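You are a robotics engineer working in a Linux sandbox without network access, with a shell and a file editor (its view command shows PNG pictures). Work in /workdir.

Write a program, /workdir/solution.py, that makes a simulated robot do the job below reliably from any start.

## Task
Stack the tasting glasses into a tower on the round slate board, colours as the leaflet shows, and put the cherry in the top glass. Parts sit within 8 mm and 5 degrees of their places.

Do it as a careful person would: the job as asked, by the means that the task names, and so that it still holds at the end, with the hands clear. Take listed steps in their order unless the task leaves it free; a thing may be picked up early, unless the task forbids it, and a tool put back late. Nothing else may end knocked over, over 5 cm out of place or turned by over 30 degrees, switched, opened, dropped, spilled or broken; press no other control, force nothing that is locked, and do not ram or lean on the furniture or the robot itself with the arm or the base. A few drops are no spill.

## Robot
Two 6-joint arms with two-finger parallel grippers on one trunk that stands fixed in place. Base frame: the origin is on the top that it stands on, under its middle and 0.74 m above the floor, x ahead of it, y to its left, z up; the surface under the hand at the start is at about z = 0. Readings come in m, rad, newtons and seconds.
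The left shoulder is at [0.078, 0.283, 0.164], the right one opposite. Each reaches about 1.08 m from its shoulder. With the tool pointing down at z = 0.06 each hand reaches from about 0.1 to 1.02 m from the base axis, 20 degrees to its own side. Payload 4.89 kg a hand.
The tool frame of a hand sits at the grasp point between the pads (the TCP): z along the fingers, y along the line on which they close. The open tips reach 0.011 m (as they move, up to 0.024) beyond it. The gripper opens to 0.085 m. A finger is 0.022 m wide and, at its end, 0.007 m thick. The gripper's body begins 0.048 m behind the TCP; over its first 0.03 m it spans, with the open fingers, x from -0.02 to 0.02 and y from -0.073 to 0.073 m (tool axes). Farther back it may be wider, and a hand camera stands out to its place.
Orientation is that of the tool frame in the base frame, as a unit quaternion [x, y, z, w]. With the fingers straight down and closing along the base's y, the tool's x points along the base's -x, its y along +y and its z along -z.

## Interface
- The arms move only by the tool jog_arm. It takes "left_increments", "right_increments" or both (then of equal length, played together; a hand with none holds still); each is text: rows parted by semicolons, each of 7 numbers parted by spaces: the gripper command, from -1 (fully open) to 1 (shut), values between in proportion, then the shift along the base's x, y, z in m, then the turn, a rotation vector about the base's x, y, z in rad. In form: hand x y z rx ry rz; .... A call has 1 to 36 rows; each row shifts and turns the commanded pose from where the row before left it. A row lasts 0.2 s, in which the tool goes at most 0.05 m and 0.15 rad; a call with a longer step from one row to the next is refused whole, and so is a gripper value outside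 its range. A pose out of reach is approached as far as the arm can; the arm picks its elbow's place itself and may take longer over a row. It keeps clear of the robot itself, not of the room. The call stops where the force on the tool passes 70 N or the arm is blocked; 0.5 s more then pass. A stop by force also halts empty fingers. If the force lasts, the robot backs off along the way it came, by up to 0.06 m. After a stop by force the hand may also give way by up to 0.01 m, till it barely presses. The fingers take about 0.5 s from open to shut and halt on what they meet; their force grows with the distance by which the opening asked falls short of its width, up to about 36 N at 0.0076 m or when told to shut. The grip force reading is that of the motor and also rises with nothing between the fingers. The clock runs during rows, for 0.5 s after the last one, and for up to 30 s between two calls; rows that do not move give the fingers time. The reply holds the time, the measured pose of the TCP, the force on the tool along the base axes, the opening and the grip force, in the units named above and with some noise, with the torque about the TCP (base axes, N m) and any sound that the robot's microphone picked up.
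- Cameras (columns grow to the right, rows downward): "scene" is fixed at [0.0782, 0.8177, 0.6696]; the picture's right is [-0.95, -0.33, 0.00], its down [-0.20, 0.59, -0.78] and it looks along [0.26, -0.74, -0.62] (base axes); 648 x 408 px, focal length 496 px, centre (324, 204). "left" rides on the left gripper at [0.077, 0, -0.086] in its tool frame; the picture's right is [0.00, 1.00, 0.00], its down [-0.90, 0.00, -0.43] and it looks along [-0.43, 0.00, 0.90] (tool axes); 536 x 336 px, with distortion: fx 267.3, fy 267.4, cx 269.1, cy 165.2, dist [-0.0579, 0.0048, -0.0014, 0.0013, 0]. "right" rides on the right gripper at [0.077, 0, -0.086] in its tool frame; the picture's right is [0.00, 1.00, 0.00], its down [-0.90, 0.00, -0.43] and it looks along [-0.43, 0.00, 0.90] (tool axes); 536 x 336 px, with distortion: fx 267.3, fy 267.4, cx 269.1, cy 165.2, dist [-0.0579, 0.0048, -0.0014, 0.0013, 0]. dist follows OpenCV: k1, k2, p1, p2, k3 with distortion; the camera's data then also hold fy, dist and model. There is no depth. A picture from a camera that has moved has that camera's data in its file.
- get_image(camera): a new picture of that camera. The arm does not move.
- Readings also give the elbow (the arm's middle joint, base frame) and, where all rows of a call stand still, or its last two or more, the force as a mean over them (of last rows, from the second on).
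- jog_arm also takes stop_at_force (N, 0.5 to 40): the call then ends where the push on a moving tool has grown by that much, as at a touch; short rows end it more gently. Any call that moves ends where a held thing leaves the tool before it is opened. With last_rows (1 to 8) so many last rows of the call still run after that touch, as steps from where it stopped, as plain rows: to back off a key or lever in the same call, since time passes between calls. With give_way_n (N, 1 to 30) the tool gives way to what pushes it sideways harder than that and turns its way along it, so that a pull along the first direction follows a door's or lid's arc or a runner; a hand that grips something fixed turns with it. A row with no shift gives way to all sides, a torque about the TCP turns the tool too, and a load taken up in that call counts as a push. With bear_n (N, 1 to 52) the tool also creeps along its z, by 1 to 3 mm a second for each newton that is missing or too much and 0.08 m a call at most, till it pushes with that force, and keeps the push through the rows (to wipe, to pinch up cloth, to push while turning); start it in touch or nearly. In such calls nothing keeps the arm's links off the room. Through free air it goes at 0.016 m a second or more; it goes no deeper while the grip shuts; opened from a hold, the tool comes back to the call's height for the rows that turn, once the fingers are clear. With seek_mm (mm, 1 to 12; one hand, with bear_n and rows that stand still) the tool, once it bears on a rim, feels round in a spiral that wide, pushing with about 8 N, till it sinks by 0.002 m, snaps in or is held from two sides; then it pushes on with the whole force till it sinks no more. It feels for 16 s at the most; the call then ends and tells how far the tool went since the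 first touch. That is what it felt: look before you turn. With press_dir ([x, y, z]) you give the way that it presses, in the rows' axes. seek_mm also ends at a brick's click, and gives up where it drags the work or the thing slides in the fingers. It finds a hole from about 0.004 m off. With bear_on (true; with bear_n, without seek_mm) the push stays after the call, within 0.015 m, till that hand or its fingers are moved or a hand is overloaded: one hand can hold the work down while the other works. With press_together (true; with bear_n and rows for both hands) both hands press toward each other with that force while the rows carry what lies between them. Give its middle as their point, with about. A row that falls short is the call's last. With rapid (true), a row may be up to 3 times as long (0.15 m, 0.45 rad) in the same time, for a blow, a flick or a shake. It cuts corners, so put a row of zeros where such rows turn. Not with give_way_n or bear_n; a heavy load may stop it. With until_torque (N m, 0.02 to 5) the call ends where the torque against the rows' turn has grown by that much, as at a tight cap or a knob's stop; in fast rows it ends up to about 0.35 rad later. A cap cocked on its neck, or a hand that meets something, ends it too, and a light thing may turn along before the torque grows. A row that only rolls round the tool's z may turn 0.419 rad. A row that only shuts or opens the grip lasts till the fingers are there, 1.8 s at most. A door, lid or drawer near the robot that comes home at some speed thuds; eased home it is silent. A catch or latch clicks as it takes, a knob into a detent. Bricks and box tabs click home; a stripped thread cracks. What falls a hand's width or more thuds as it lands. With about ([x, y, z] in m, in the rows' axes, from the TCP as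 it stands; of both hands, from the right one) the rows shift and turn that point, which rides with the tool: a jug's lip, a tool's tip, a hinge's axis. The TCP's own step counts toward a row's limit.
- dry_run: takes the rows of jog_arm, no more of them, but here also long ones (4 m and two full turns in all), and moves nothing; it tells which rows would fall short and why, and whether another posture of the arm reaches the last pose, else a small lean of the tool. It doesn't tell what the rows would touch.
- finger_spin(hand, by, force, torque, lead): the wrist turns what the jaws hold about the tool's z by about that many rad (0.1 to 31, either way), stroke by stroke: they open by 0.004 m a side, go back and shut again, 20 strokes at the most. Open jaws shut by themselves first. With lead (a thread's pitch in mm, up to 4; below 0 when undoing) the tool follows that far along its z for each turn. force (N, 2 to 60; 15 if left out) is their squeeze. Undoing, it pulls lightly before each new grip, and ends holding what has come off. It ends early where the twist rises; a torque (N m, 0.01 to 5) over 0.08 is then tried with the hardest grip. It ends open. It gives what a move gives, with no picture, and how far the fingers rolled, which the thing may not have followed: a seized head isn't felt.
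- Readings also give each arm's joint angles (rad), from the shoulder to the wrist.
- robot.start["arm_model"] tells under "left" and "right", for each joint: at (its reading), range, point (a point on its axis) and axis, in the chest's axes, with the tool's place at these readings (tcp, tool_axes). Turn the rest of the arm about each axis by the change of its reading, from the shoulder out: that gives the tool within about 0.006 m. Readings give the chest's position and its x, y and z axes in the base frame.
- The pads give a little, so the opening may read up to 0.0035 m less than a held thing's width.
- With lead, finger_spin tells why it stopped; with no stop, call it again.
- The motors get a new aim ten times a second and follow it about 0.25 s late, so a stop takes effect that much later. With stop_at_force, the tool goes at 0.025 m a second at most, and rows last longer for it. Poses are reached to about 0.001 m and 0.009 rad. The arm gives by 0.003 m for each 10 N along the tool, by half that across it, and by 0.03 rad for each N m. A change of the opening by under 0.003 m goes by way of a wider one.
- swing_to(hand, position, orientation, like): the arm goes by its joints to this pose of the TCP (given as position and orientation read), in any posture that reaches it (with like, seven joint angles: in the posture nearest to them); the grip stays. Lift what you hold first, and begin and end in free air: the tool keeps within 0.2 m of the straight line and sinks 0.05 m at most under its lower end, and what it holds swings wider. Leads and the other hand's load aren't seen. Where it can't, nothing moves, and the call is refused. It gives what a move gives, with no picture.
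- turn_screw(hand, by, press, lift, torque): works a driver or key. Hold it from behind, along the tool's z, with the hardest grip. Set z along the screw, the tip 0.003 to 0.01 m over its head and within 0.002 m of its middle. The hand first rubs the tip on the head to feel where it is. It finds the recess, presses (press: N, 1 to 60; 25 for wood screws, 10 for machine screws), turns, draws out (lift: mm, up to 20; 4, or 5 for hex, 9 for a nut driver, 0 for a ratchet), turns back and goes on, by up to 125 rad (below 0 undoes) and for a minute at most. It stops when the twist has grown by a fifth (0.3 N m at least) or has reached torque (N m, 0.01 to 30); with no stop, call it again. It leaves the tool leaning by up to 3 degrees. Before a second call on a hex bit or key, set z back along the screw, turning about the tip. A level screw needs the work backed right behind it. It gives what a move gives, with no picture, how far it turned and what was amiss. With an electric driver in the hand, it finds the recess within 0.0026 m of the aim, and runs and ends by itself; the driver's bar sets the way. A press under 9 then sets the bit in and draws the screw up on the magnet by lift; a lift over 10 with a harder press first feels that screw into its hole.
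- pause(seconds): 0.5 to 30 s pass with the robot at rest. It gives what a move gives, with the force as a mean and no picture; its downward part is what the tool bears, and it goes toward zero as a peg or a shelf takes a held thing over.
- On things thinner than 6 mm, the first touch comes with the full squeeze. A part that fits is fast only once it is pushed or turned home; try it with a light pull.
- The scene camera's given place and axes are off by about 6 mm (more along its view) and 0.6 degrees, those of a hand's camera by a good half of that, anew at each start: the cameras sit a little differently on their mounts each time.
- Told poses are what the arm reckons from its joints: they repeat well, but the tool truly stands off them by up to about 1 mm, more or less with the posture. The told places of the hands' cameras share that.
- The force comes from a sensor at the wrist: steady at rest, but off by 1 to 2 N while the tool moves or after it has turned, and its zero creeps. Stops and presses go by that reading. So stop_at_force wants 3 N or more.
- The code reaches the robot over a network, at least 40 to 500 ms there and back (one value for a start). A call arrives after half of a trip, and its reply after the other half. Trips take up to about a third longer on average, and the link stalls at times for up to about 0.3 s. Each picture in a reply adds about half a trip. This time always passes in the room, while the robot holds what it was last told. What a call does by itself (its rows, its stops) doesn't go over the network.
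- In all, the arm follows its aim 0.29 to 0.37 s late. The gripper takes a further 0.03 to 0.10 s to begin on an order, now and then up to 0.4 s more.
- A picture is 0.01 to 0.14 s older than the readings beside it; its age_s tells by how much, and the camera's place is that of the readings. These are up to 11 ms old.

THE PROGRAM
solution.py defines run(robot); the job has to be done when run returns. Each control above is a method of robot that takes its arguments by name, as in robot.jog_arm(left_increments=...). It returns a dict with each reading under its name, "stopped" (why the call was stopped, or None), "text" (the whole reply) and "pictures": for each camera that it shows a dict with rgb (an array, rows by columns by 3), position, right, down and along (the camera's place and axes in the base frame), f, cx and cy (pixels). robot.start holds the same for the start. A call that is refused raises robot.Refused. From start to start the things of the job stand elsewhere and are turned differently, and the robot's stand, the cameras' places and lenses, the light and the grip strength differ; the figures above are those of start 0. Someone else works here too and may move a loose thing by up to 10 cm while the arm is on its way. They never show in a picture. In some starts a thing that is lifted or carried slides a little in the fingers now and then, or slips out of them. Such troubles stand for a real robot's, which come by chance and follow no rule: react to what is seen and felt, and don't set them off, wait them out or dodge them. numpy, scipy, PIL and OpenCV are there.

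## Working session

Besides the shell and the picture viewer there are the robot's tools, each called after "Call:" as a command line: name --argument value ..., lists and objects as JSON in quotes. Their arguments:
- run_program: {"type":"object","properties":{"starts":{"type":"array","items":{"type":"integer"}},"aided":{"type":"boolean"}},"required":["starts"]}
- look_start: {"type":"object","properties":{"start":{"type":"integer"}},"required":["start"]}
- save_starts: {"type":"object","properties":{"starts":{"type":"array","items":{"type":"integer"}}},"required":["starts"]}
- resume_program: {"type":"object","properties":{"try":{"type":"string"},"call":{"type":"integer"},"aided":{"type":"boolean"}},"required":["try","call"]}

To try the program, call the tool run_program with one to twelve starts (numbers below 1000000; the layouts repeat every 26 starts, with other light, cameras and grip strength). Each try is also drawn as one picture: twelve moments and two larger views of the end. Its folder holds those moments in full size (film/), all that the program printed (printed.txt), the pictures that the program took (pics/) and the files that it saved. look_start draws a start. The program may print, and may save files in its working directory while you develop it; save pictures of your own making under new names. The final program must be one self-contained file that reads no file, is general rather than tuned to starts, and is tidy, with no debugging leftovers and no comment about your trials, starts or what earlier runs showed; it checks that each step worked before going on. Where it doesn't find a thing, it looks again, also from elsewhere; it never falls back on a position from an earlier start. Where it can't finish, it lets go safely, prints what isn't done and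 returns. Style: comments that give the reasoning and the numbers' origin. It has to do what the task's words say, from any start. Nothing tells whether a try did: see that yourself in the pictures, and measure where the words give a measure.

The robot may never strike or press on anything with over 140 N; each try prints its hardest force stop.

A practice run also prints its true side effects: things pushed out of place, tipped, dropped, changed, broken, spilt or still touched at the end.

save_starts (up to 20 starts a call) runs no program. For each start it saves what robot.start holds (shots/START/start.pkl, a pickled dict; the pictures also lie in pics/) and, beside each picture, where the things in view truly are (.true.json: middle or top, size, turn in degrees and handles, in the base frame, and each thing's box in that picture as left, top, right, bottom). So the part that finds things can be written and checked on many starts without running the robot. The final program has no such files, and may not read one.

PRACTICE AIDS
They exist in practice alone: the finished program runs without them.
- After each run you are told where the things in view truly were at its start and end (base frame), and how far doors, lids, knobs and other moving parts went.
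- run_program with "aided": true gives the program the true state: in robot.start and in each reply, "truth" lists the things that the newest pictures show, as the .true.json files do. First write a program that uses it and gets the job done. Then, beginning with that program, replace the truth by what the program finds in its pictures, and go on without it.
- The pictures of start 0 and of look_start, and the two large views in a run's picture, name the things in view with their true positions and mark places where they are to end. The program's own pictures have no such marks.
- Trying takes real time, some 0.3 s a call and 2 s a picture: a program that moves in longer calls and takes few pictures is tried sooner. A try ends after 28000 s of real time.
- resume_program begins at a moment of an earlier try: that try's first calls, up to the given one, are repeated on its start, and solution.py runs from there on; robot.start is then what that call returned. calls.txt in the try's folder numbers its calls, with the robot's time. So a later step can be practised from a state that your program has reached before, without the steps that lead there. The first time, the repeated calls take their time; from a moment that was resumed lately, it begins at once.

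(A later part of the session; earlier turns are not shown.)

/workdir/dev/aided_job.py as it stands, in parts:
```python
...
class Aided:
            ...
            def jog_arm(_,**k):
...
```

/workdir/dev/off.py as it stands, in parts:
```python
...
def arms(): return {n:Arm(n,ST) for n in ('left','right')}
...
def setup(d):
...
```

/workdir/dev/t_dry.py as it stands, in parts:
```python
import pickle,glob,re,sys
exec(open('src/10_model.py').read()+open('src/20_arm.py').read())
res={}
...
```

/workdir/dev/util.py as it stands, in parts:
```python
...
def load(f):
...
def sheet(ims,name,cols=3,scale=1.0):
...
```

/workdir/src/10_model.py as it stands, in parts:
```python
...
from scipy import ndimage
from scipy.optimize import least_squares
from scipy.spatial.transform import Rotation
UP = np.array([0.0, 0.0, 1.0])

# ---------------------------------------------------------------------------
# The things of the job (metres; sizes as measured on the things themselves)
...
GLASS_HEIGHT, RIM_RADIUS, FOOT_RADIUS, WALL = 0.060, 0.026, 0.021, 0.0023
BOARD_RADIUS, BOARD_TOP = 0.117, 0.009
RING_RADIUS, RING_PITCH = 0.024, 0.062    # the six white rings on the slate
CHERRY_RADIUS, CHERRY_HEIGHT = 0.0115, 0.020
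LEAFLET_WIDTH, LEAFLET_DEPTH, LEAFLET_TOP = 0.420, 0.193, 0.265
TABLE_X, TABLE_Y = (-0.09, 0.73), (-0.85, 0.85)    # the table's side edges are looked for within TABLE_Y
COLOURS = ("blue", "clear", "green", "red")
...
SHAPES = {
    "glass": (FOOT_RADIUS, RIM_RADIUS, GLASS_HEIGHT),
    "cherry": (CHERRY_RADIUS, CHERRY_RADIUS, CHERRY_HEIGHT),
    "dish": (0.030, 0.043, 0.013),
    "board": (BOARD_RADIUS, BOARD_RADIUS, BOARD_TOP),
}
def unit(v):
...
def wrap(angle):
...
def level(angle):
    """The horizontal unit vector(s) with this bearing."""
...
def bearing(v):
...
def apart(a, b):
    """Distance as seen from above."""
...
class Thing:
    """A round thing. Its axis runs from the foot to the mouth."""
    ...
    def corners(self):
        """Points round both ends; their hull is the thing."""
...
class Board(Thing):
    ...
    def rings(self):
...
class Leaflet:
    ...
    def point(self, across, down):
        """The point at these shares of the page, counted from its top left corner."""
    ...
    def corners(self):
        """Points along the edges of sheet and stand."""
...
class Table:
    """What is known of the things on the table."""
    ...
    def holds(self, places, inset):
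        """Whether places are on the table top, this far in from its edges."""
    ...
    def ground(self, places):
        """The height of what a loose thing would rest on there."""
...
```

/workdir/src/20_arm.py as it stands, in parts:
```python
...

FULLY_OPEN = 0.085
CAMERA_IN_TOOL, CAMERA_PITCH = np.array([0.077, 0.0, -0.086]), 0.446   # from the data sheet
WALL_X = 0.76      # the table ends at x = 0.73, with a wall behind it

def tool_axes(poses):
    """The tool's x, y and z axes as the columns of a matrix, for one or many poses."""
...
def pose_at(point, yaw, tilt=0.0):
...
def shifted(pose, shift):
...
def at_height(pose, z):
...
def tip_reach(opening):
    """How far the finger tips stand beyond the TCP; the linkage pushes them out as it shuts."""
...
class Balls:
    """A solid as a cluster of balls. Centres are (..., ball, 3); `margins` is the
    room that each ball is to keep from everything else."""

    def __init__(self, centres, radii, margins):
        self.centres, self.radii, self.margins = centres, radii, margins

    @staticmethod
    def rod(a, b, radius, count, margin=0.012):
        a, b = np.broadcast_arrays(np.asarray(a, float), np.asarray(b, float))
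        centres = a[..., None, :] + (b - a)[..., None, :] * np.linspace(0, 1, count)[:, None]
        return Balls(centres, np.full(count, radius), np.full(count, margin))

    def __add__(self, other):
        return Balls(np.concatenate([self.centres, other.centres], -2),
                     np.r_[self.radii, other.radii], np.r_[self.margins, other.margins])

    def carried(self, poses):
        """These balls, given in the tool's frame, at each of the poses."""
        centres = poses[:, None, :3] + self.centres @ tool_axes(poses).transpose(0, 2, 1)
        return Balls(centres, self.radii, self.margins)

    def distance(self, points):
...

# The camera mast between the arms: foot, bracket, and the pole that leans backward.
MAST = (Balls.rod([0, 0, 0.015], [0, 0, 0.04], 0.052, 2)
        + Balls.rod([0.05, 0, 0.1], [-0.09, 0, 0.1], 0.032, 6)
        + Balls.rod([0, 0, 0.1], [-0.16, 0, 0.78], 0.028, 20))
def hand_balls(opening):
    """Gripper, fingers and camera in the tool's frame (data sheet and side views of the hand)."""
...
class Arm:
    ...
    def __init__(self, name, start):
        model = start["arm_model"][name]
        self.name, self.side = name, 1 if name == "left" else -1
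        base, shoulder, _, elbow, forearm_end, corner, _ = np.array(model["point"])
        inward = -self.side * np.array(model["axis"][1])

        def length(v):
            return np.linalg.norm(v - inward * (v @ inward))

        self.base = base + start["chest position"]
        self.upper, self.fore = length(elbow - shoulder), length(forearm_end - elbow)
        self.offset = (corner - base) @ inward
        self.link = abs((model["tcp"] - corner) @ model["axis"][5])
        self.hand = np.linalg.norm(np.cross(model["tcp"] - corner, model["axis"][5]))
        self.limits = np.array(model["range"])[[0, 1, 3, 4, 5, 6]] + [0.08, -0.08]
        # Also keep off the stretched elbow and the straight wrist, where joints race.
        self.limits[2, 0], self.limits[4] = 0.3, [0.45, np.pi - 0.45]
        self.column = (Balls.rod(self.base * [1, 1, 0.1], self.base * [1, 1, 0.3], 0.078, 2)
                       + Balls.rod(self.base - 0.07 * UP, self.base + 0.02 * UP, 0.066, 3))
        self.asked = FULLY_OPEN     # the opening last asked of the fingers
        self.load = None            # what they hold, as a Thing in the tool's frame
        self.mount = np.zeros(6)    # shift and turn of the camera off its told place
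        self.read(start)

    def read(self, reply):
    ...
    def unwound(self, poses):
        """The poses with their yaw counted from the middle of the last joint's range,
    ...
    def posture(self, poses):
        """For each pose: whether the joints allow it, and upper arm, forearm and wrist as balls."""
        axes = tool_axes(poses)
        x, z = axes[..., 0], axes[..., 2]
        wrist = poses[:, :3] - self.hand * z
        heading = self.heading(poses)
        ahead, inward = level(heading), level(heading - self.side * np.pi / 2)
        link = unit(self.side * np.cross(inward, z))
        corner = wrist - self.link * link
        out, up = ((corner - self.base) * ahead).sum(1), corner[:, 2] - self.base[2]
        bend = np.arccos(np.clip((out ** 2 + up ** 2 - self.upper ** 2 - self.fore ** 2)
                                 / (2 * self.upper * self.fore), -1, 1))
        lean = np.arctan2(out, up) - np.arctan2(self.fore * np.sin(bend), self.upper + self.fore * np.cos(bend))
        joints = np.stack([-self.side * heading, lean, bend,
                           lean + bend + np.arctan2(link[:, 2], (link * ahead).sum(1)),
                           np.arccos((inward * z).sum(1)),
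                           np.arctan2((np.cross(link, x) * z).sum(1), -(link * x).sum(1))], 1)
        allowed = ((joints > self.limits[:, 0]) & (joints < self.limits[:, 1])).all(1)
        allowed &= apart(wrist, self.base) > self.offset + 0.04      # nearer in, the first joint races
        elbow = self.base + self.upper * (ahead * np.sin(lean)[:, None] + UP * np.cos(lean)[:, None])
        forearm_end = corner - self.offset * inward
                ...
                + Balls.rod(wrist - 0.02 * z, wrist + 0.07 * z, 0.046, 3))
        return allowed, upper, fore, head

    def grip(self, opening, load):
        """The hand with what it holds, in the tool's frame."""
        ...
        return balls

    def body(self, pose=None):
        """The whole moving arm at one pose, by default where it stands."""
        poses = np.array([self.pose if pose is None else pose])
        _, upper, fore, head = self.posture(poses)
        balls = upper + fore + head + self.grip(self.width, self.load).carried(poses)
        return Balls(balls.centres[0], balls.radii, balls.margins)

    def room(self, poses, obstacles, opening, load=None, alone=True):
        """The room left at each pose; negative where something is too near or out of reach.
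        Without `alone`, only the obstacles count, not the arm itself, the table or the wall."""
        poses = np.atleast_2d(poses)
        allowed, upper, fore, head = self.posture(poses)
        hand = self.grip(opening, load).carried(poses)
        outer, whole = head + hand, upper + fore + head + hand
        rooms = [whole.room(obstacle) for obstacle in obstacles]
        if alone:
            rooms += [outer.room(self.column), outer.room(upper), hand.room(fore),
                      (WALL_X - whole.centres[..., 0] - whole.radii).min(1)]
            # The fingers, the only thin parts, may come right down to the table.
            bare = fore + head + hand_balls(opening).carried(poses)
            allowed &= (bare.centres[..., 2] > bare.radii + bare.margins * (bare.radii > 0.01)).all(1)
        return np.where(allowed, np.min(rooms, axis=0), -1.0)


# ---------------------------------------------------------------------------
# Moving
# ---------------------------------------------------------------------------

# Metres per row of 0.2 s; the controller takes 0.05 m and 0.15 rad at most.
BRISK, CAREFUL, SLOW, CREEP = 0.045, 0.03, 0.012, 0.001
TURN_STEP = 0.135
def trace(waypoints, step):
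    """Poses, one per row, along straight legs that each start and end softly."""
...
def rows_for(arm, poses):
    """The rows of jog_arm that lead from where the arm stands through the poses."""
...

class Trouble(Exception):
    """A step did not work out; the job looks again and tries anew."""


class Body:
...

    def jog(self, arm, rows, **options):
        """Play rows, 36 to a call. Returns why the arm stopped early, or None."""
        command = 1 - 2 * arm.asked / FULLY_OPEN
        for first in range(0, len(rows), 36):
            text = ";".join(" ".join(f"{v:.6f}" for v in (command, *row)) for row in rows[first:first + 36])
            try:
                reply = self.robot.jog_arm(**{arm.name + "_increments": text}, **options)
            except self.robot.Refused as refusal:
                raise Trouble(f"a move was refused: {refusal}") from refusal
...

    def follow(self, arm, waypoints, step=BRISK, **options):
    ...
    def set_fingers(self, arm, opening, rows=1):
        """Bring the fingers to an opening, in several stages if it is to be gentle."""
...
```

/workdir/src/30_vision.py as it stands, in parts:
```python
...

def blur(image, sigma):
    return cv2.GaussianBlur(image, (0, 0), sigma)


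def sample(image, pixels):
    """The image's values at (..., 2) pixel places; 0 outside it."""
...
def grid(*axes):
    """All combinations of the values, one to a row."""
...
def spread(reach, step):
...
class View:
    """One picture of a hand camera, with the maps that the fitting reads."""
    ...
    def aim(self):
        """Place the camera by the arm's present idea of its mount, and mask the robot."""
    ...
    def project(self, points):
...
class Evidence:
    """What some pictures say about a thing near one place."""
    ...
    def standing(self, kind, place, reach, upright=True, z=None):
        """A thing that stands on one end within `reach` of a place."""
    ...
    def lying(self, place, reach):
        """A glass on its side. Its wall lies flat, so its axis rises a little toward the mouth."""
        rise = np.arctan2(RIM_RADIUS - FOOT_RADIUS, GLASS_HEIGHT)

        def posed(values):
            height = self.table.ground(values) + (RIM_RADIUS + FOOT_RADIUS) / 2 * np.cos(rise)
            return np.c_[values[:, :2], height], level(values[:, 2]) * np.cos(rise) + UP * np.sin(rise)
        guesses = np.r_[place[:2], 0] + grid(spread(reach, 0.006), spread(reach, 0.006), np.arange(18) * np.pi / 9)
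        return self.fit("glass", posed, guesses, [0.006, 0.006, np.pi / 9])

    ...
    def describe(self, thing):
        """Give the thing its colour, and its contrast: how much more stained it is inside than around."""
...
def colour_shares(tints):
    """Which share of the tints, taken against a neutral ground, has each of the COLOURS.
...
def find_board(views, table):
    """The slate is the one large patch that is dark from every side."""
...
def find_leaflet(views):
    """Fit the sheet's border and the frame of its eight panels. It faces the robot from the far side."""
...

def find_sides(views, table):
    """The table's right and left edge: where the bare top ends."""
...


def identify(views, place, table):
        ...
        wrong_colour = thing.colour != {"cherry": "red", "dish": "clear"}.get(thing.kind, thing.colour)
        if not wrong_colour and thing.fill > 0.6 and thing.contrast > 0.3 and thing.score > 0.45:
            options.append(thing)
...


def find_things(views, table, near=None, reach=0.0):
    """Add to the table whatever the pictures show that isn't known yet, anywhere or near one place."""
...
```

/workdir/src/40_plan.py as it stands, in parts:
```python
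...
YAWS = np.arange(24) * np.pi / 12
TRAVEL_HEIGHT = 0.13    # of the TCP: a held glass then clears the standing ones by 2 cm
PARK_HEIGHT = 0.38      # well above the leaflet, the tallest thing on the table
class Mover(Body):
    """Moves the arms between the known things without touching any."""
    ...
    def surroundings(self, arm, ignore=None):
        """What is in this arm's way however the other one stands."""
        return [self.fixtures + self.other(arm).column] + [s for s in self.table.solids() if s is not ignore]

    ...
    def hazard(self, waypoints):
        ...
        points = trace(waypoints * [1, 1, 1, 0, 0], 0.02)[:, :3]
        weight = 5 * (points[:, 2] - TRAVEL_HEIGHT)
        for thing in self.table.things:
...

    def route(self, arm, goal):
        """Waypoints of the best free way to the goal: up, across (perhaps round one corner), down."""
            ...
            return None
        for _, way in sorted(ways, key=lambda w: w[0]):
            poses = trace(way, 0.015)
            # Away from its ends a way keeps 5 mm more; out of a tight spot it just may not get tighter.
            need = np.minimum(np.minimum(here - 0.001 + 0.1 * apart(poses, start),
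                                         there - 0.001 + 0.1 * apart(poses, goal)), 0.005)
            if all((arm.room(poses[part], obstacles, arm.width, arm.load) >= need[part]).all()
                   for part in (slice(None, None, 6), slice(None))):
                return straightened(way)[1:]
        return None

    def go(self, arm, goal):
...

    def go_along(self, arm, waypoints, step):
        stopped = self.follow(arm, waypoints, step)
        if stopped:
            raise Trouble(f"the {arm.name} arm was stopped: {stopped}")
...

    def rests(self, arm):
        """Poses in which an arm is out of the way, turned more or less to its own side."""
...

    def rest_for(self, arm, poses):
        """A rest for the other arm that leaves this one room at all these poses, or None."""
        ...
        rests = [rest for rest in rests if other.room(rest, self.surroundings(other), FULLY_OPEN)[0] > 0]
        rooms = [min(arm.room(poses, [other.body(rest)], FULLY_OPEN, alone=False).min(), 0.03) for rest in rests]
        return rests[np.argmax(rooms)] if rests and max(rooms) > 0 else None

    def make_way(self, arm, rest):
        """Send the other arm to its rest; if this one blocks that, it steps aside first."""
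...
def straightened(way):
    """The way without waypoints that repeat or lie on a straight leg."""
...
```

View /workdir/my/a.jpg

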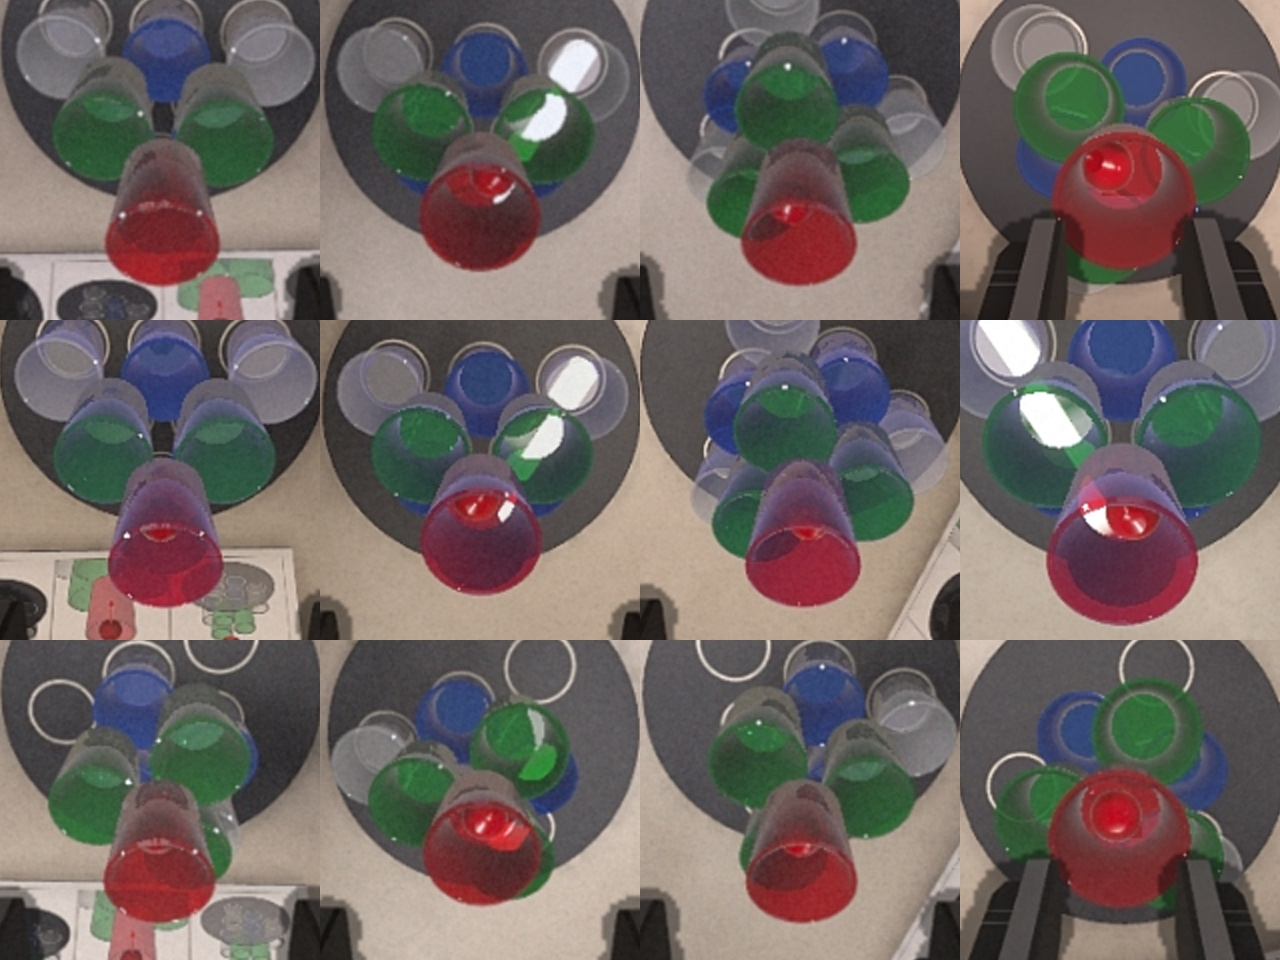

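```bash
cd /workdir && python3 - <<'E'
s=open('src/20_arm.py').read()
s=s.replace('''"""For each pose: whether the joints allow it, and upper arm, forearm and wrist as balls."""''','''"""For each pose: how far the joints are from their limits (a radian counts as
        0.15 m of room), and upper arm, forearm and wrist as balls."""''')
a=s.index("        allowed = ((joints"); b=s.index("        elbow = self.base")
s=s[:a]+'''        slack = 0.15 * np.minimum(joints - self.limits[:, 0], self.limits[:, 1] - joints).min(1)
        slack = np.minimum(slack, apart(wrist, self.base) - self.offset - 0.04)   # nearer in, the first joint races
'''+s[b:]
s=s.replace("return allowed, upper, fore, head","return slack, upper, fore, head")
a=s.index("    def grip(self"); b=s.index("# ------",a)
s=s[:a]+'''    def body(self, pose=None):
        """The whole moving arm at one pose, by default where it stands."""
        poses = np.array([self.pose if pose is None else pose])
        _, upper, fore, head = self.posture(poses)
        balls = upper + fore + head + hand_balls(self.width).carried(poses)
        return Limb(balls.centres[0], balls.radii, balls.margins)

    def room(self, poses, obstacles, opening, load=None, alone=True):
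        """The room left at each pose; negative where something is too near or out of reach.
        Without `alone`, only the obstacles count, not the arm itself, the table or the wall."""
        poses = np.atleast_2d(poses)
        slack, upper, fore, head = self.posture(poses)
        hand = hand_balls(opening).carried(poses)
        bare = fore + head + hand
        if load is not None and load.kind == "glass":
            # A glass is given room for sliding down as far as it can without falling out.
            hand += Balls.rod(load.middle - (0.012 + LONGEST_SLIDE) * load.axis, load.middle + 0.02 * load.axis,
                              RIM_RADIUS - 0.001, 5, 0.002).carried(poses)
        outer, whole = head + hand, upper + fore + head + hand
        rooms = [guarded(whole.room(o)) if isinstance(o, Limb) else whole.room(o) for o in obstacles]
        if alone:
            # The fingers, the only thin parts, may come right down to the table.
            above = (bare.centres[..., 2] - bare.radii - bare.margins * (bare.radii > 0.01)).min(1)
            rooms += [slack, np.where(above > 0, 1, above - 0.002), hand.room(fore),
                      guarded(outer.room(self.column)), guarded(outer.room(upper)),
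                      (WALL_X - whole.centres[..., 0] - whole.radii).min(1)]
        return np.min(rooms, axis=0)


'''+s[b:]
s=s.replace('''    @staticmethod
    def rod(a, b''','''    @classmethod
    def rod(cls, a, b''').replace("return Balls(centres, np.full(count","return cls(centres, np.full(count")
s=s.replace('''        return Balls(np.concatenate([self.centres, other.centres], -2),
                     np.r_''','''        return type(self)(np.concatenate([self.centres, other.centres], -2),
                          np.r_''')
s=s.replace('''# The camera mast''','''class Limb(Balls):
    """A part of an arm."""


def guarded(room):
    """Room between two limbs. The controller halts them 1 to 2.5 cm apart, so it counts for less."""
    return (room - 0.008) * 0.3


# The camera mast''')
s=s.replace("self.column = (Balls.rod(","self.column = (Limb.rod(").replace("                       + Balls.rod(self.base - 0.07","                       + Limb.rod(self.base - 0.07")
s=s.replace("FULLY_OPEN = 0.085\n","FULLY_OPEN = 0.085\nLONGEST_SLIDE = 0.028   # a gripped rim has this much pad below it\n")
s=s.replace('''    def jog(self, arm, rows, **options):
        """Play rows, 36 to a call. Returns why the arm stopped early, or None."""
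        command = 1 - 2 * arm.asked / FULLY_OPEN
        for first in range(0, len(rows), 36):
            text = ";".join(" ".join(f"{v:.6f}" for v in (command, *row)) for row in rows[first:first + 36])
            try:
                reply = self.robot.jog_arm(**{arm.name + "_increments": text}, **options)
''','''    def accepts(self, arm, waypoints):
        """Whether the controller would take the arm through these waypoints."""
        poses = trace(arm.unwound([arm.pose, *waypoints]), BRISK)
        corner = np.linalg.norm(poses[:, None, :3] - np.array(waypoints)[:, :3], axis=2).min(1) < 1e-6
        keep = np.arange(len(poses)) % (len(poses) // 20 + 1) == 0
        keep |= corner & ~(np.roll(corner, 1) & np.roll(corner, -1))
        try:
            reply = self.robot.dry_run(**increments(arm, rows_for(arm, poses[keep])))
        except self.robot.Refused:
            return False
        return "short" not in reply["text"]

    def jog(self, arm, rows, **options):
        """Play rows, 36 to a call. Returns why the arm stopped early, or None."""
        for first in range(0, len(rows), 36):
            try:
                reply = self.robot.jog_arm(**increments(arm, rows[first:first + 36]), **options)
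''')
s=s.replace('''class Trouble(''','''def increments(arm, rows):
    command = 1 - 2 * arm.asked / FULLY_OPEN
    return {arm.name + "_increments": ";".join(" ".join(f"{v:.6f}" for v in (command, *row)) for row in rows)}


class Trouble(''')
open('src/20_arm.py','w').write(s)

s=open('src/40_plan.py').read()
s=s.replace("[self.fixtures + self.other(arm).column]","[self.fixtures, self.other(arm).column]")
s=s.replace("weight = 5 * (points","weight = 12 * (points")
s=s.replace('''        for _, way in sorted(ways, key=lambda w: w[0]):
''','''        refusals = 0
        for _, way in sorted(ways, key=lambda w: w[0]):
''')
s=s.replace('''0.1 * apart(poses, goal)), 0.005)''','''0.1 * apart(poses, goal)), 0.005 + 0.001 * refusals)''')
s=s.replace('''                return straightened(way)[1:]
''','''                way = straightened(way)[1:]
                if self.accepts(arm, way):
                    return way
                refusals += 1
                if refusals == 6:
                    break
''')
s=s.replace('''    def go_along(self, arm, waypoints, step):
        stopped = self.follow(arm, waypoints, step)
''','''    def go_along(self, arm, waypoints, step, **options):
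        stopped = self.follow(arm, waypoints, step, **options)
        self.feel_load(arm)
''')
s=s.replace('''    def rests(self''','''    @staticmethod
    def feel_load(arm):
        """Fingers that have lost their load close to the opening that was asked."""
        if arm.load is not None and arm.width < arm.asked + 0.002:
            kind, arm.load = arm.load.kind, None
            raise Trouble(f"the {kind} is not in the {arm.name} hand")

    def rests(self''')
s=s.replace("alone=False).min(), 0.03)","alone=False).min(), 0.018)")
open('src/40_plan.py','w').write(s)

s=open('src/30_vision.py').read()
s=s.replace('''        """A glass on its side. Its wall lies flat, so its axis rises a little toward the mouth."""
        rise = np.arctan2(RIM_RADIUS - FOOT_RADIUS, GLASS_HEIGHT)

        def posed(values):
            height = self.table.ground(values) + (RIM_RADIUS + FOOT_RADIUS) / 2 * np.cos(rise)
            return np.c_[values[:, :2], height], level(values[:, 2]) * np.cos(rise) + UP * np.sin(rise)
''','''        """A glass on its side."""
        def posed(values):
            return (np.c_[values[:, :2], self.table.ground(values) + LYING_HEIGHT],
                    level(values[:, 2]) * np.cos(TAPER) + UP * np.sin(TAPER))
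''')
s=s.replace('''def find_sides(''','''def read_colours(view, leaflet):
    """The colours of steps 2 to 5, from the small glass in the top right corner of each panel.
    None if they can't be told."""
    patch = grid(spread(0.012, 0.002), spread(0.025, 0.005))
    paper = view.project(leaflet.point(*grid(np.linspace(0.1, 0.9, 20), np.linspace(0.1, 0.9, 20)).T))
    paper = paper[sample(view.free, paper) > 0.9]
    shares = []
    for corner in STEP_ICONS:
        pixels = view.project(leaflet.point(*(corner + patch).T))
        if sample(view.free, pixels).mean() < 0.7:
            return None
        tints = sample(view.tint, pixels) - np.median(sample(view.tint, paper), axis=0)
        shares.append(colour_shares(tints) * [1, 0.45, 1, 1])
    colours = [COLOURS[i] for i in np.argmax(shares, axis=1)]
    return colours if len(set(colours)) == len(colours) else None


def find_sides(''')
open('src/30_vision.py','w').write(s)
s=open('src/10_model.py').read()
s=s.replace("BOARD_RADIUS, BOARD_TOP =","""TAPER = np.arctan2(RIM_RADIUS - FOOT_RADIUS, GLASS_HEIGHT)    # also the rise of a lying glass's axis
LYING_HEIGHT = (RIM_RADIUS + FOOT_RADIUS) / 2 * np.cos(TAPER)    # of its middle
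GLASS_FLOOR = 0.009     # thickness of its base
BOARD_RADIUS, BOARD_TOP =""")
s=s.replace("TABLE_X, TABLE_Y =","STEP_ICONS = np.array([[0.468, 0.17], [0.708, 0.17], [0.948, 0.17], [0.228, 0.6]])    # shares of the page\nTABLE_X, TABLE_Y =")
open('src/10_model.py','w').write(s)
E
cat > src/45_look.py <<'E'
# ---------------------------------------------------------------------------
# Choosing where to look from
# ---------------------------------------------------------------------------

def viewpoints(aims, distance, yaws, tilts):
    """Poses that put an aim a little above the picture's middle, clear of the fingers."""
    poses = np.array([pose_at(*choice) for choice in itertools.product(aims, yaws, tilts)])
    slant = poses[:, 4:] + CAMERA_PITCH - 0.12
    sight = level(poses[:, 3]) * np.sin(slant) - UP * np.cos(slant)
    return shifted(poses, -distance * sight - tool_axes(poses) @ CAMERA_IN_TOOL)


class Eyes:
    """Takes pictures with the hand cameras."""

    def __init__(self, mover):
        self.mover, self.table = mover, mover.table

    def snap(self, arm):
        picture = self.mover.robot.get_image(camera=arm.name)["pictures"][arm.name]
        return View(picture, arm, sum((each.body() + each.column for each in self.mover.arms), MAST))

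    def sees(self, arm, poses, points):
        """The camera's place for each pose, and which of the points it would show."""
        other, axes = self.mover.other(arm), tool_axes(poses + [0, 0, 0, 0, CAMERA_PITCH])
        cameras = poses[:, :3] + tool_axes(poses) @ CAMERA_IN_TOOL
        fixed = MAST + arm.column + other.column + other.body(self.mover.rests(other)[0])
        _, upper, fore, _ = arm.posture(poses)
        own, shown = upper + fore, []
        for camera, turn, centres in zip(cameras, axes, own.centres):
            rays = unit(points - camera)
            up, right, depth = (rays @ turn).T
            # Within the picture, and above or between the fingers.
            framed = (np.abs(right) < 0.9 * depth) & (np.abs(up) < 0.52 * depth)
            framed &= (up > -0.08 * depth) | (np.abs(right) < 0.25 * depth)
            offsets = np.vstack([centres, fixed.centres]) - camera
            tangent = np.sqrt(np.abs((offsets ** 2).sum(1) - (np.r_[own.radii, fixed.radii] + 0.01) ** 2))
            nearer = tangent < np.linalg.norm(points - camera, axis=1)[:, None]
            shown.append(framed & ~((rays @ offsets.T > tangent) & nearer).any(1))
        return cameras, np.array(shown)

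    def stations(self, poses, points, arms):
        """The (arm, pose, camera's place, points shown) that are free to go to."""
        stations = []
        for arm in arms or self.mover.arms:
            free = poses[arm.room(poses, self.mover.surroundings(arm), FULLY_OPEN) > 0.01]
            free = free[free[:, 2] > TRAVEL_HEIGHT - 0.015]
            if len(free):
                stations += [(arm, *rest) for rest in zip(arm.unwound(free), *self.sees(arm, free, points))]
        return stations

    def visit(self, arm, pose):
        """A picture from that pose, or None if the arm can't get there."""
        rest = self.mover.rest_for(arm, [pose])
        if rest is None:
            return None
        try:
            self.mover.make_way(arm, rest)
            arm.asked = FULLY_OPEN
            self.mover.go(arm, pose)
        except Trouble:
            return None
        return self.snap(arm)

    def look_at(self, points, distance, yaws, tilts, arms=None):
        """One picture that shows most of the points, in a list; empty if there is no such place."""
        points = np.atleast_2d(points)

        def cost(station):
            arm, pose, _, shown = station
            return apart(pose, arm.pose) + 0.02 * abs(pose[3] - arm.unwound(arm.pose)[3]) - 5 * shown.mean()
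        stations = self.stations(viewpoints([points.mean(0)], distance, yaws, tilts), points, arms)
        for arm, pose, _, shown in sorted(stations, key=cost)[:4]:
            view = self.visit(arm, pose) if shown.mean() > 0.6 else None
            if view is not None:
                return [view]
        return []

    def circle(self, points, distances, tilts, variant=0, arms=None):
        """Pictures of the points from all round, one for each distance."""
        sectors = np.roll(YAWS, 10 + 3 * variant).reshape(len(distances), -1)
        return [view for distance, sector in zip(distances, sectors)
                for view in self.look_at(points, distance, sector[:-3], tilts, arms)]

    def survey(self, variant=0, near=None, reach=0.0):
        """Pictures that show each spot of the table twice, or those near one place.
        Each variant looks from other places."""
        spots = grid(np.arange(*TABLE_X, 0.04), np.arange(-0.72, 0.73, 0.04), [0.03])
        spots = spots[self.table.holds(spots, 0.03)]
        if self.table.leaflet is not None:
            spots = spots[self.table.leaflet.distance(spots) > 0.01]
        if near is None:
            # From this far the hand stays above the leaflet, wherever that stands.
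            aims, distance, most = grid([0.1, 0.27, 0.45], spread(0.54, 0.18), [0]), 0.47, 14
            worth = np.where(np.abs(spots[:, 0] - 0.3) < 0.31, 1.0, 0.3)
        else:
            aims, distance, most = near * [1, 1, 0] + grid([-0.06, 0.06], [-0.06, 0.06], [0]), 0.36, 4
            spots = spots[apart(spots, near) < reach]
            worth = 3 - 2.5 * apart(spots, near) / reach
        poses = viewpoints(aims, distance + 0.03 * (variant % 2), YAWS[variant % 3::3], [-0.3])
        stations = [s for s in self.stations(poses, spots, None) if near is not None or s[0].side * s[1][1] > -0.2]
        chosen, count = [], np.zeros(len(spots))
        while stations and len(chosen) < most:
            wanted = worth * np.select([count == 0, count == 1], [1.0, 0.4])
            gains = [wanted @ shown - 2 * apart(pose, arm.base) - 0.5 * abs(pose[3]) for arm, pose, _, shown in stations]
            best = stations[np.argmax(gains)]
            if wanted @ best[3] < 2.5 and len(chosen) >= 2:
                break
            chosen.append(best)
            count += best[3]
            stations = [s for s in stations if apart(s[2], best[2]) > 0.09]
        first = min(self.mover.arms, key=lambda arm: arm.pose[2])
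        chosen.sort(key=lambda s: (s[0] is not first, s[1][3]))
        views = [self.visit(arm, pose) for arm, pose, _, _ in chosen]
        return [view for view in views if view is not None]


E
cat > src/50_hand.py <<'E'
# ---------------------------------------------------------------------------
# Taking a thing and putting it down
# ---------------------------------------------------------------------------

# Finger openings: on the way down, gripping (8 mm short of a glass gives the full
# squeeze, 5 mm short of the cherry a milder one), and letting go.
OPENINGS = {"glass": (0.08, 0.04, 0.064), "cherry": (0.045, 0.016, 0.036)}
RIM_ON_PAD = 0.013      # the rim is gripped this far behind the TCP, near the top of the pads


def in_hand(thing, pose):
    tool = tool_axes(pose)
    return Thing(thing.kind, (thing.middle - pose[:3]) @ tool, thing.axis @ tool, thing.colour)


def lowest_tcp(tilt, opening):
    """The height of the TCP over a surface that the finger tips clear by 2.5 mm."""
    return 0.0025 + tip_reach(opening) * np.cos(tilt) + 0.011 * np.abs(np.sin(tilt))


def grasp_pose(thing, yaw, tilt):
    fingers = tool_axes(pose_at(thing.middle, yaw, tilt))[:, 2]
    if thing.kind == "cherry":
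        back = (lowest_tcp(tilt, 2 * CHERRY_RADIUS) - CHERRY_HEIGHT / 2) / np.cos(tilt)
        return pose_at(thing.middle - back * fingers, yaw, tilt)
    if thing.axis[2] > 0.9:
        return pose_at(thing.middle + UP * GLASS_HEIGHT / 2 + RIM_ON_PAD * fingers, yaw, tilt)
    # A glass that is to be turned over is held near its middle, so that it doesn't swing.
    return pose_at(thing.middle + 0.006 * thing.axis * [1, 1, 0] - 0.004 * fingers, yaw, tilt)


def above(pose, lift=0.04):
    return at_height(pose, max(TRAVEL_HEIGHT, pose[2] + lift))


class Hands:
    """Moves one thing at a time. A target is a Thing as it is to end up; a lying one may point any way."""

    def __init__(self, mover, eyes):
        self.mover, self.eyes, self.table = mover, eyes, mover.table
        self.failed = []    # (arm, grasp) that came to nothing; others are preferred afterwards

    def shaft_room(self, arm, poses, opening, ignore):
        """The least room on the way straight down to each pose."""
        obstacles, tops = self.mover.surroundings(arm, ignore), np.array([above(pose) for pose in poses])
        return np.min([arm.room(poses + share * (tops - poses), obstacles, opening) for share in (0, 0.3, 1)], axis=0)

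    def put_poses(self, arm, load, target, ignore=None):
        """The free poses in which the load is at the target, and their costs."""
        if load.kind == "cherry":
            # The fingers can't open inside a glass, so the target is where the cherry would lie
            # on a lid: they stop just over the rim, and it drops in from there.
            poses = np.array([grasp_pose(target, yaw, tilt) for yaw in YAWS for tilt in (0, -0.25, 0.25)])
        else:
            held = np.arctan2(-load.axis[2], -load.axis[0])     # the axis's elevation at tilt 0
            wanted = [np.pi / 2] if target.axis[2] > 0.9 else [TAPER, np.pi - TAPER]
            poses = np.array([pose_at(target.middle, yaw, wrap(rise - held)) for yaw in YAWS for rise in wanted])
            poses = shifted(poses, -tool_axes(poses) @ load.middle)
        poses = poses[np.abs(poses[:, 4]) < 1.25]
        if not len(poses):
            return poses, np.zeros(0)
        room = self.shaft_room(arm, poses, OPENINGS[load.kind][2], ignore)
        cost = 0.4 * np.abs(poses[:, 4]) - 50 * np.minimum(room, 0.012)
        return arm.unwound(poses)[room > 0], cost[room > 0]

    def plans(self, thing, target):
        """All (cost, arm, grasp, put), best first: upright, roomy, near and with little turning."""
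        lying = thing.kind == "glass" and abs(thing.axis[2]) < 0.9
        yaws = bearing(thing.axis) + np.array([0, np.pi]) if lying else YAWS
        plans = []
        for arm, tilt in itertools.product(self.mover.arms, spread(1.05, 0.15) if thing.axis[2] < 0.9
                                           else spread(0.75, 0.25)):
            grasps = arm.unwound([grasp_pose(thing, yaw, tilt) for yaw in yaws])
            rooms = self.shaft_room(arm, grasps, OPENINGS[thing.kind][0], thing)
            puts = None
            for grasp, room in zip(grasps[rooms > 0], rooms[rooms > 0]):
                if puts is None or lying:
                    puts, costs = self.put_poses(arm, in_hand(thing, grasp), target, thing)
                if len(puts):
                    totals = costs + 0.04 * np.abs(puts[:, 3] - grasp[3])
                    cost = (totals.min() + 0.4 * abs(tilt) - 50 * min(room, 0.012) + apart(grasp, arm.base)
                            + 0.03 * abs(grasp[3] - arm.unwound(arm.pose)[3]))
                    cost += sum(0.5 for who, pose in self.failed
                                if who is arm and apart(pose, grasp) < 0.03 and abs(pose[3] - grasp[3]) < 0.7)
                    plans.append((cost, arm, grasp, puts[totals.argmin()]))
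        return sorted(plans, key=lambda plan: plan[0])

    def reach(self, thing, targets):
        """Bring a hand over the thing, so that it can go on to one of the targets.
        Returns the arm, the grasp, the pose for putting down and the target, or None."""
        mover = self.mover
        for target in targets:
            refused = []
            for _, arm, grasp, put in self.plans(thing, target):
                if len(refused) > 12:
                    break
                if any(who is arm and np.abs(pose[3:] - grasp[3:]) @ [1, 3] < 0.6 for who, pose in refused):
                    continue
                refused.append((arm, grasp))
                rest = mover.rest_for(arm, [grasp, above(grasp), put, above(put)])
                if rest is None:
                    continue
                mover.make_way(arm, rest)
                arm.asked = OPENINGS[thing.kind][0]
                for pose in (put, grasp):
                    way = mover.route(arm, above(pose))
                    if way is None or not mover.accepts(arm, [*way, pose]):
                        break
                else:
                    mover.go_along(arm, way, BRISK)
                    return arm, grasp, put, target
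        return None

    def refit(self, view, thing, reach):
        """Update a thing's place from a close picture. Returns how far it was off."""
        evidence = Evidence([view], thing.middle, self.table, thing)
        if abs(thing.axis[2]) < 0.9:
            seen = evidence.lying(thing.middle, reach)
        else:
            seen = evidence.standing(thing.kind, thing.middle, reach, thing.axis[2] > 0, thing.middle[2])
        if seen.score < SURE or seen.axis @ thing.axis < 0.9 or evidence.describe(seen).colour != thing.colour:
            raise Trouble(f"the {thing.colour} {thing.kind} is not where it was")
        off = apart(seen.middle, thing.middle)
        thing.middle, thing.axis = seen.middle, seen.axis
        return off

    def take(self, arm, thing, grasp):
        """From above the thing: look, go down, look again, grip and lift."""
        mover, (wide, tight, _) = self.mover, OPENINGS[thing.kind]
        self.failed.append((arm, grasp))
        view, pointing = self.eyes.snap(arm), bearing(thing.axis)
        self.refit(view, thing, 0.01)
        yaw = grasp[3] + (wrap(bearing(thing.axis) - pointing) if abs(thing.axis[2]) < 0.9 else 0)
        grasp = grasp_pose(thing, yaw, grasp[4])
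        if (find_things([view], self.table, thing.middle, 0.12)
                and self.shaft_room(arm, grasp[None], wide, thing)[0] < 0):
            raise Trouble("something now stands in the hand's way")
        mover.go_along(arm, [at_height(grasp, arm.pose[2] - 0.015), grasp], FEELING, stop_at_force=6)
        if self.refit(self.eyes.snap(arm), thing, 0.008) > 0.002:
            grasp = grasp_pose(thing, yaw, grasp[4])
            mover.go_along(arm, [grasp], FEELING, stop_at_force=6)
        mover.set_fingers(arm, tight, 2)
        arm.load = in_hand(thing, arm.pose)
        arm.load.middle[1] = 0      # the fingers centre it
        self.table.things.remove(thing)
        mover.feel_load(arm)
        if arm.width > 2 * SHAPES[thing.kind][1] + 0.004:
            arm.load = None
            raise Trouble(f"the fingers met something wider than a {thing.kind}")
        self.failed.pop()
        mover.go_along(arm, [above(grasp)], LIFTING)

    def see_load(self, arm):
        """Look how the glass sits in the fingers now. Returns the picture and the glass in the base frame."""
        view = self.eyes.snap(arm)
        glass = Evidence([view], arm.pose[:3] - 0.02 * UP, Table()).held(arm.pose, arm.load)
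        if glass.score < 0.35:
            # A clear glass can be hard to make out; the fingers tell whether it is still there.
            self.mover.go_along(arm, [arm.pose], SLOW)
            tool = tool_axes(arm.pose)
            return view, Thing("glass", arm.pose[:3] + tool @ arm.load.middle, tool @ arm.load.axis)
        glass.colour = arm.load.colour
        arm.load = in_hand(glass, arm.pose)
        arm.load.middle[1] = 0
        return view, glass

    def corrected(self, arm, put, target):
        """The pose for putting down, for the way the glass sits in the fingers now."""
        put = put.copy()
        if target.axis[2] > 0.9:
            lean = wrap(np.pi / 2 - np.arctan2(-arm.load.axis[2], -arm.load.axis[0]) - put[4])
            put[4] += lean if abs(lean) > 0.03 else 0       # less is within the fit's noise
        put[:3] = target.middle - tool_axes(put) @ arm.load.middle
        return put

    def set_down(self, arm, put, target):
        """From above the target: lower the load until it is felt to stand, let go and draw back."""
        mover = self.mover
        if arm.load.kind == "cherry":
            mover.go_along(arm, [put], FEELING, stop_at_force=4)
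        else:
            for _ in range(4):
                put = self.corrected(arm, put, target)
                mover.go_along(arm, [at_height(put, max(arm.pose[2], put[2] + 0.008))], SLOW)
                # At 5 mm/s the arm's lag adds under 2 mm, some 5 N, to the touch.
                touched = (mover.follow(arm, [shifted(put, 0.006 * UP)], 3 * CREEP, stop_at_force=4)
                           or mover.follow(arm, [shifted(put, -0.006 * UP)], CREEP, stop_at_force=3))
                mover.feel_load(arm)
                if touched and arm.pose[2] < put[2] + 0.004:
                    break
                # A touch too early, or none: the glass may have shifted on the way down.
                mover.go_along(arm, [shifted(arm.pose, 0.012 * UP)], SLOW)
                self.see_load(arm)
            else:
                raise Trouble("the glass finds no footing where it should")
        placed = Thing(arm.load.kind, target.middle, target.axis, arm.load.colour)
        if abs(target.axis[2]) < 0.9:
            placed.axis = tool_axes(arm.pose) @ arm.load.axis
        arm.load = None
        mover.set_fingers(arm, OPENINGS[placed.kind][2], 2)
        self.table.things.append(placed)
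        mover.go_along(arm, [above(arm.pose, 0.075)], LIFTING)
        return placed

    def free_spots(self, thing, near, axis=UP):
        """A few targets on the bare table, roomy and near a place."""
        height = SHAPES[thing.kind][2] / 2 if axis[2] > 0.9 else LYING_HEIGHT
        spots = grid(np.arange(0.12, 0.6, 0.02), np.arange(-0.6, 0.61, 0.02), [height])
        solids = [s for s in self.table.solids() if s is not thing] + [MAST]
        room = np.min([solid.distance(spots) for solid in solids]
                      + [apart(spots, arm.base) - 0.22 for arm in self.mover.arms], axis=0)
        cost = np.where((room > 0.045) & self.table.holds(spots, 0.12),
                        apart(spots, near) - 4 * np.minimum(room, 0.08), np.inf)
        targets = []
        while len(targets) < 4 and cost.min() < np.inf:
            targets.append(Thing(thing.kind, spots[cost.argmin()], axis))
            cost[apart(spots, targets[-1].middle) < 0.1] = np.inf
        return targets

    def put_aside(self, arm):
        """Set whatever the hand holds down on a free spot."""
        for target in self.free_spots(arm.load, arm.pose):
            puts, costs = self.put_poses(arm, arm.load, target)
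            if len(puts):
                put = puts[np.argmin(costs + 0.04 * np.abs(puts[:, 3] - arm.unwound(arm.pose)[3]))]
                if self.mover.route(arm, above(put)) is not None:
                    self.mover.go(arm, above(put))
                    return self.set_down(arm, put, target)
        raise Trouble("no place to set the load down")


E
cat > src/60_job.py <<'E'
# ---------------------------------------------------------------------------
# The job
# ---------------------------------------------------------------------------

STEPS = ((0, 1, 2), (3, 4, 5), (6, 7, 8), (9,))     # the places that the leaflet's steps 2 to 5 fill
WELL_PLACED, ACCEPTABLE = 0.005, 0.007              # 8 mm are allowed, and the cameras err by 1 to 2
MOST_TROUBLES = 30


class GiveUp(Exception):
    """The job can't be finished."""


class Job:
    def __init__(self, robot):
        self.robot, self.table = robot, Table()
        self.mover = Mover(robot, self.table)
        self.eyes = Eyes(self.mover)
        self.hands = Hands(self.mover, self.eyes)
        self.colours = []       # for each place in the tower
        self.built = {}         # place -> the glass that stands there
        self.cherry_in = False
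        self.variants = itertools.count()
        self.focus = None       # where the present step works, and trouble would show

    # -- Finding out how things stand --

    def get_bearings(self):
        """Find board, leaflet, table edges and loose things, and calibrate the cameras on the way."""
        table, views = self.table, []
        for _ in range(3):
            views = self.eyes.survey(next(self.variants))
            if not views:
                continue
            table.board, table.leaflet = find_board(views, table), find_leaflet(views)
            if table.board is not None and table.leaflet is not None and self.calibrate():
                break
        else:
            raise GiveUp("the slate board or the leaflet was not found")
        for view in views:
            view.aim()
        table.leaflet = find_leaflet(views) or table.leaflet
        table.sides = find_sides(views, table)
        find_things(views, table)

    def calibrate(self):
        for variant in range(2):
            views = [view for arm in self.mover.arms[::-1]
                     for view in self.eyes.circle(self.table.board.rings(), (0.24, 0.33, 0.24, 0.29),
                                                  (0.0, -0.25), variant, [arm])]
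            if all(sum(view.arm is arm for view in views) >= 2 for arm in self.mover.arms):
                board = calibrate(views, self.table.board, self.table)
                if board is not None:
                    self.table.board = board
                    return True
        return False

    def read_leaflet(self):
        leaflet = self.table.leaflet
        for distance, aside in ((0.33, 0.0), (0.3, 0.3), (0.3, -0.3), (0.42, 0.0)):
            for view in self.eyes.look_at(leaflet.point(*STEP_ICONS.T), distance, [leaflet.turn + aside], (0.35, 0.55)):
                colours = read_colours(view, leaflet)
                if colours is not None:
                    self.colours = [colour for colour, places in zip(colours, STEPS) for _ in places]
                    return
        raise GiveUp("the leaflet could not be read")

    def loose(self, kind=None, colour=None):
        return [thing for thing in self.table.things if thing not in self.built.values()
                and kind in (None, thing.kind) and colour in (None, thing.colour)]

    def missing(self):
        """How many parts of the job are not accounted for."""
        glasses = [thing.colour for thing in self.table.things if thing.kind == "glass"]
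        return (sum(max(self.colours.count(colour) - glasses.count(colour), 0) for colour in COLOURS)
                + (not self.cherry_in and not self.loose("cherry")))

    def look_again(self, near=None, reach=0.0):
        """Replace what is known of the loose things, everywhere or near one place, by a fresh look."""
        views = self.eyes.survey(next(self.variants), near, reach)
        for thing in self.loose():
            shown = any(sample(view.free, view.project(thing.corners())).mean() > 0.8 for view in views)
            if near is None or (shown and apart(thing.middle, near) < reach):
                self.table.things.remove(thing)
        if views:
            find_things(views, self.table, near, reach + 0.05)

    def standing_at(self, views, index, reach=0.012):
        """The best fit of a glass to a place in the tower, and whether there is one."""
        place = self.table.board.places()[index]
        known = [thing for thing in self.table.things if np.linalg.norm(thing.middle - place) < 0.025]
        evidence = Evidence(views, place, self.table, known[0] if known else None)
        glass = evidence.describe(evidence.standing("glass", place, reach, z=place[2]))
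        return glass, glass.score > SURE

    def tower_disturbed(self, view):
        """Whether a picture that was taken on the way speaks against the board or the glasses on it."""
        board = Evidence([view], self.table.board.middle, self.table).standing(
            "board", self.table.board.middle, 0.008, z=BOARD_TOP / 2)
        if board.seen > 0.3 and (board.score < 0.3 or apart(board.middle, self.table.board.middle) > 0.005):
            return True
        glasses = [self.standing_at([view], index, 0.004)[0] for index in self.built]
        return any(glass.seen > 0.6 and glass.score < 0.35 for glass in glasses)

    def inspect_tower(self):
        """Look at the board from all round and take stock of what stands on it. True if all is as thought."""
        table, before = self.table, set(self.built)
        views = self.eyes.circle(table.board.places(), (0.31,) * 4, (0.0, 0.2, -0.2), next(self.variants))
        if len(views) < 2:
            raise Trouble("the tower can't be seen")
        slate = Evidence(views, table.board.middle, table).standing("board", table.board.middle, 0.008, z=BOARD_TOP / 2)
        if slate.score < 0.3 or apart(slate.middle, table.board.middle) > 0.003:
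            table.board = find_board(views, Table()) or table.board
        # From the top down, since the upper glasses hide the lower ones.
        for index, place in reversed(list(enumerate(table.board.places()))):
            glass, there = self.standing_at(views, index)
            if glass.seen < 0.3:
                continue
            table.things = [thing for thing in table.things if thing is not self.built.get(index)
                            and (thing.kind != "glass" or np.linalg.norm(thing.middle - place) > 0.025)]
            self.built.pop(index, None)
            if there:
                table.things.append(glass)
                if glass.colour == self.colours[index] and apart(glass.middle, place) < ACCEPTABLE:
                    self.built[index] = glass
        places = table.board.places()
        for index in sorted(self.built):    # a glass only counts while all that bear it do
            bearers = np.nonzero((apart(places, places[index]) < 0.04) & (places[:, 2] < places[index, 2] - 0.03))[0]
            if not set(bearers) <= set(self.built):
                del self.built[index]
        return set(self.built) == before

    def sees_cherry_in_top(self):
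        """Look straight down into the top glass."""
        rest = self.built[9].middle + UP * (GLASS_FLOOR + (CHERRY_HEIGHT - GLASS_HEIGHT) / 2)
        for yaws, tilt in ((YAWS, -0.25), (YAWS[:12], -0.15), (YAWS[12:], -0.4)):
            views = self.eyes.look_at(rest, 0.22, yaws, [tilt])
            if views and Evidence(views, rest, Table()).standing("cherry", rest, 0.008, z=rest[2]).score > SURE:
                return True
        return False

    # -- Doing --

    def shift(self, thing, targets, check_tower=False):
        """Move a thing to the first of the targets that can be reached. Returns the arm and the
        thing as put down, or None if no hand can do it."""
        self.focus = thing.middle
        plan = self.hands.reach(thing, targets)
        if plan is None:
            return None
        arm, grasp, put, target = plan
        self.hands.take(arm, thing, grasp)
        try:
            self.mover.go(arm, above(put))
            if thing.kind == "glass":
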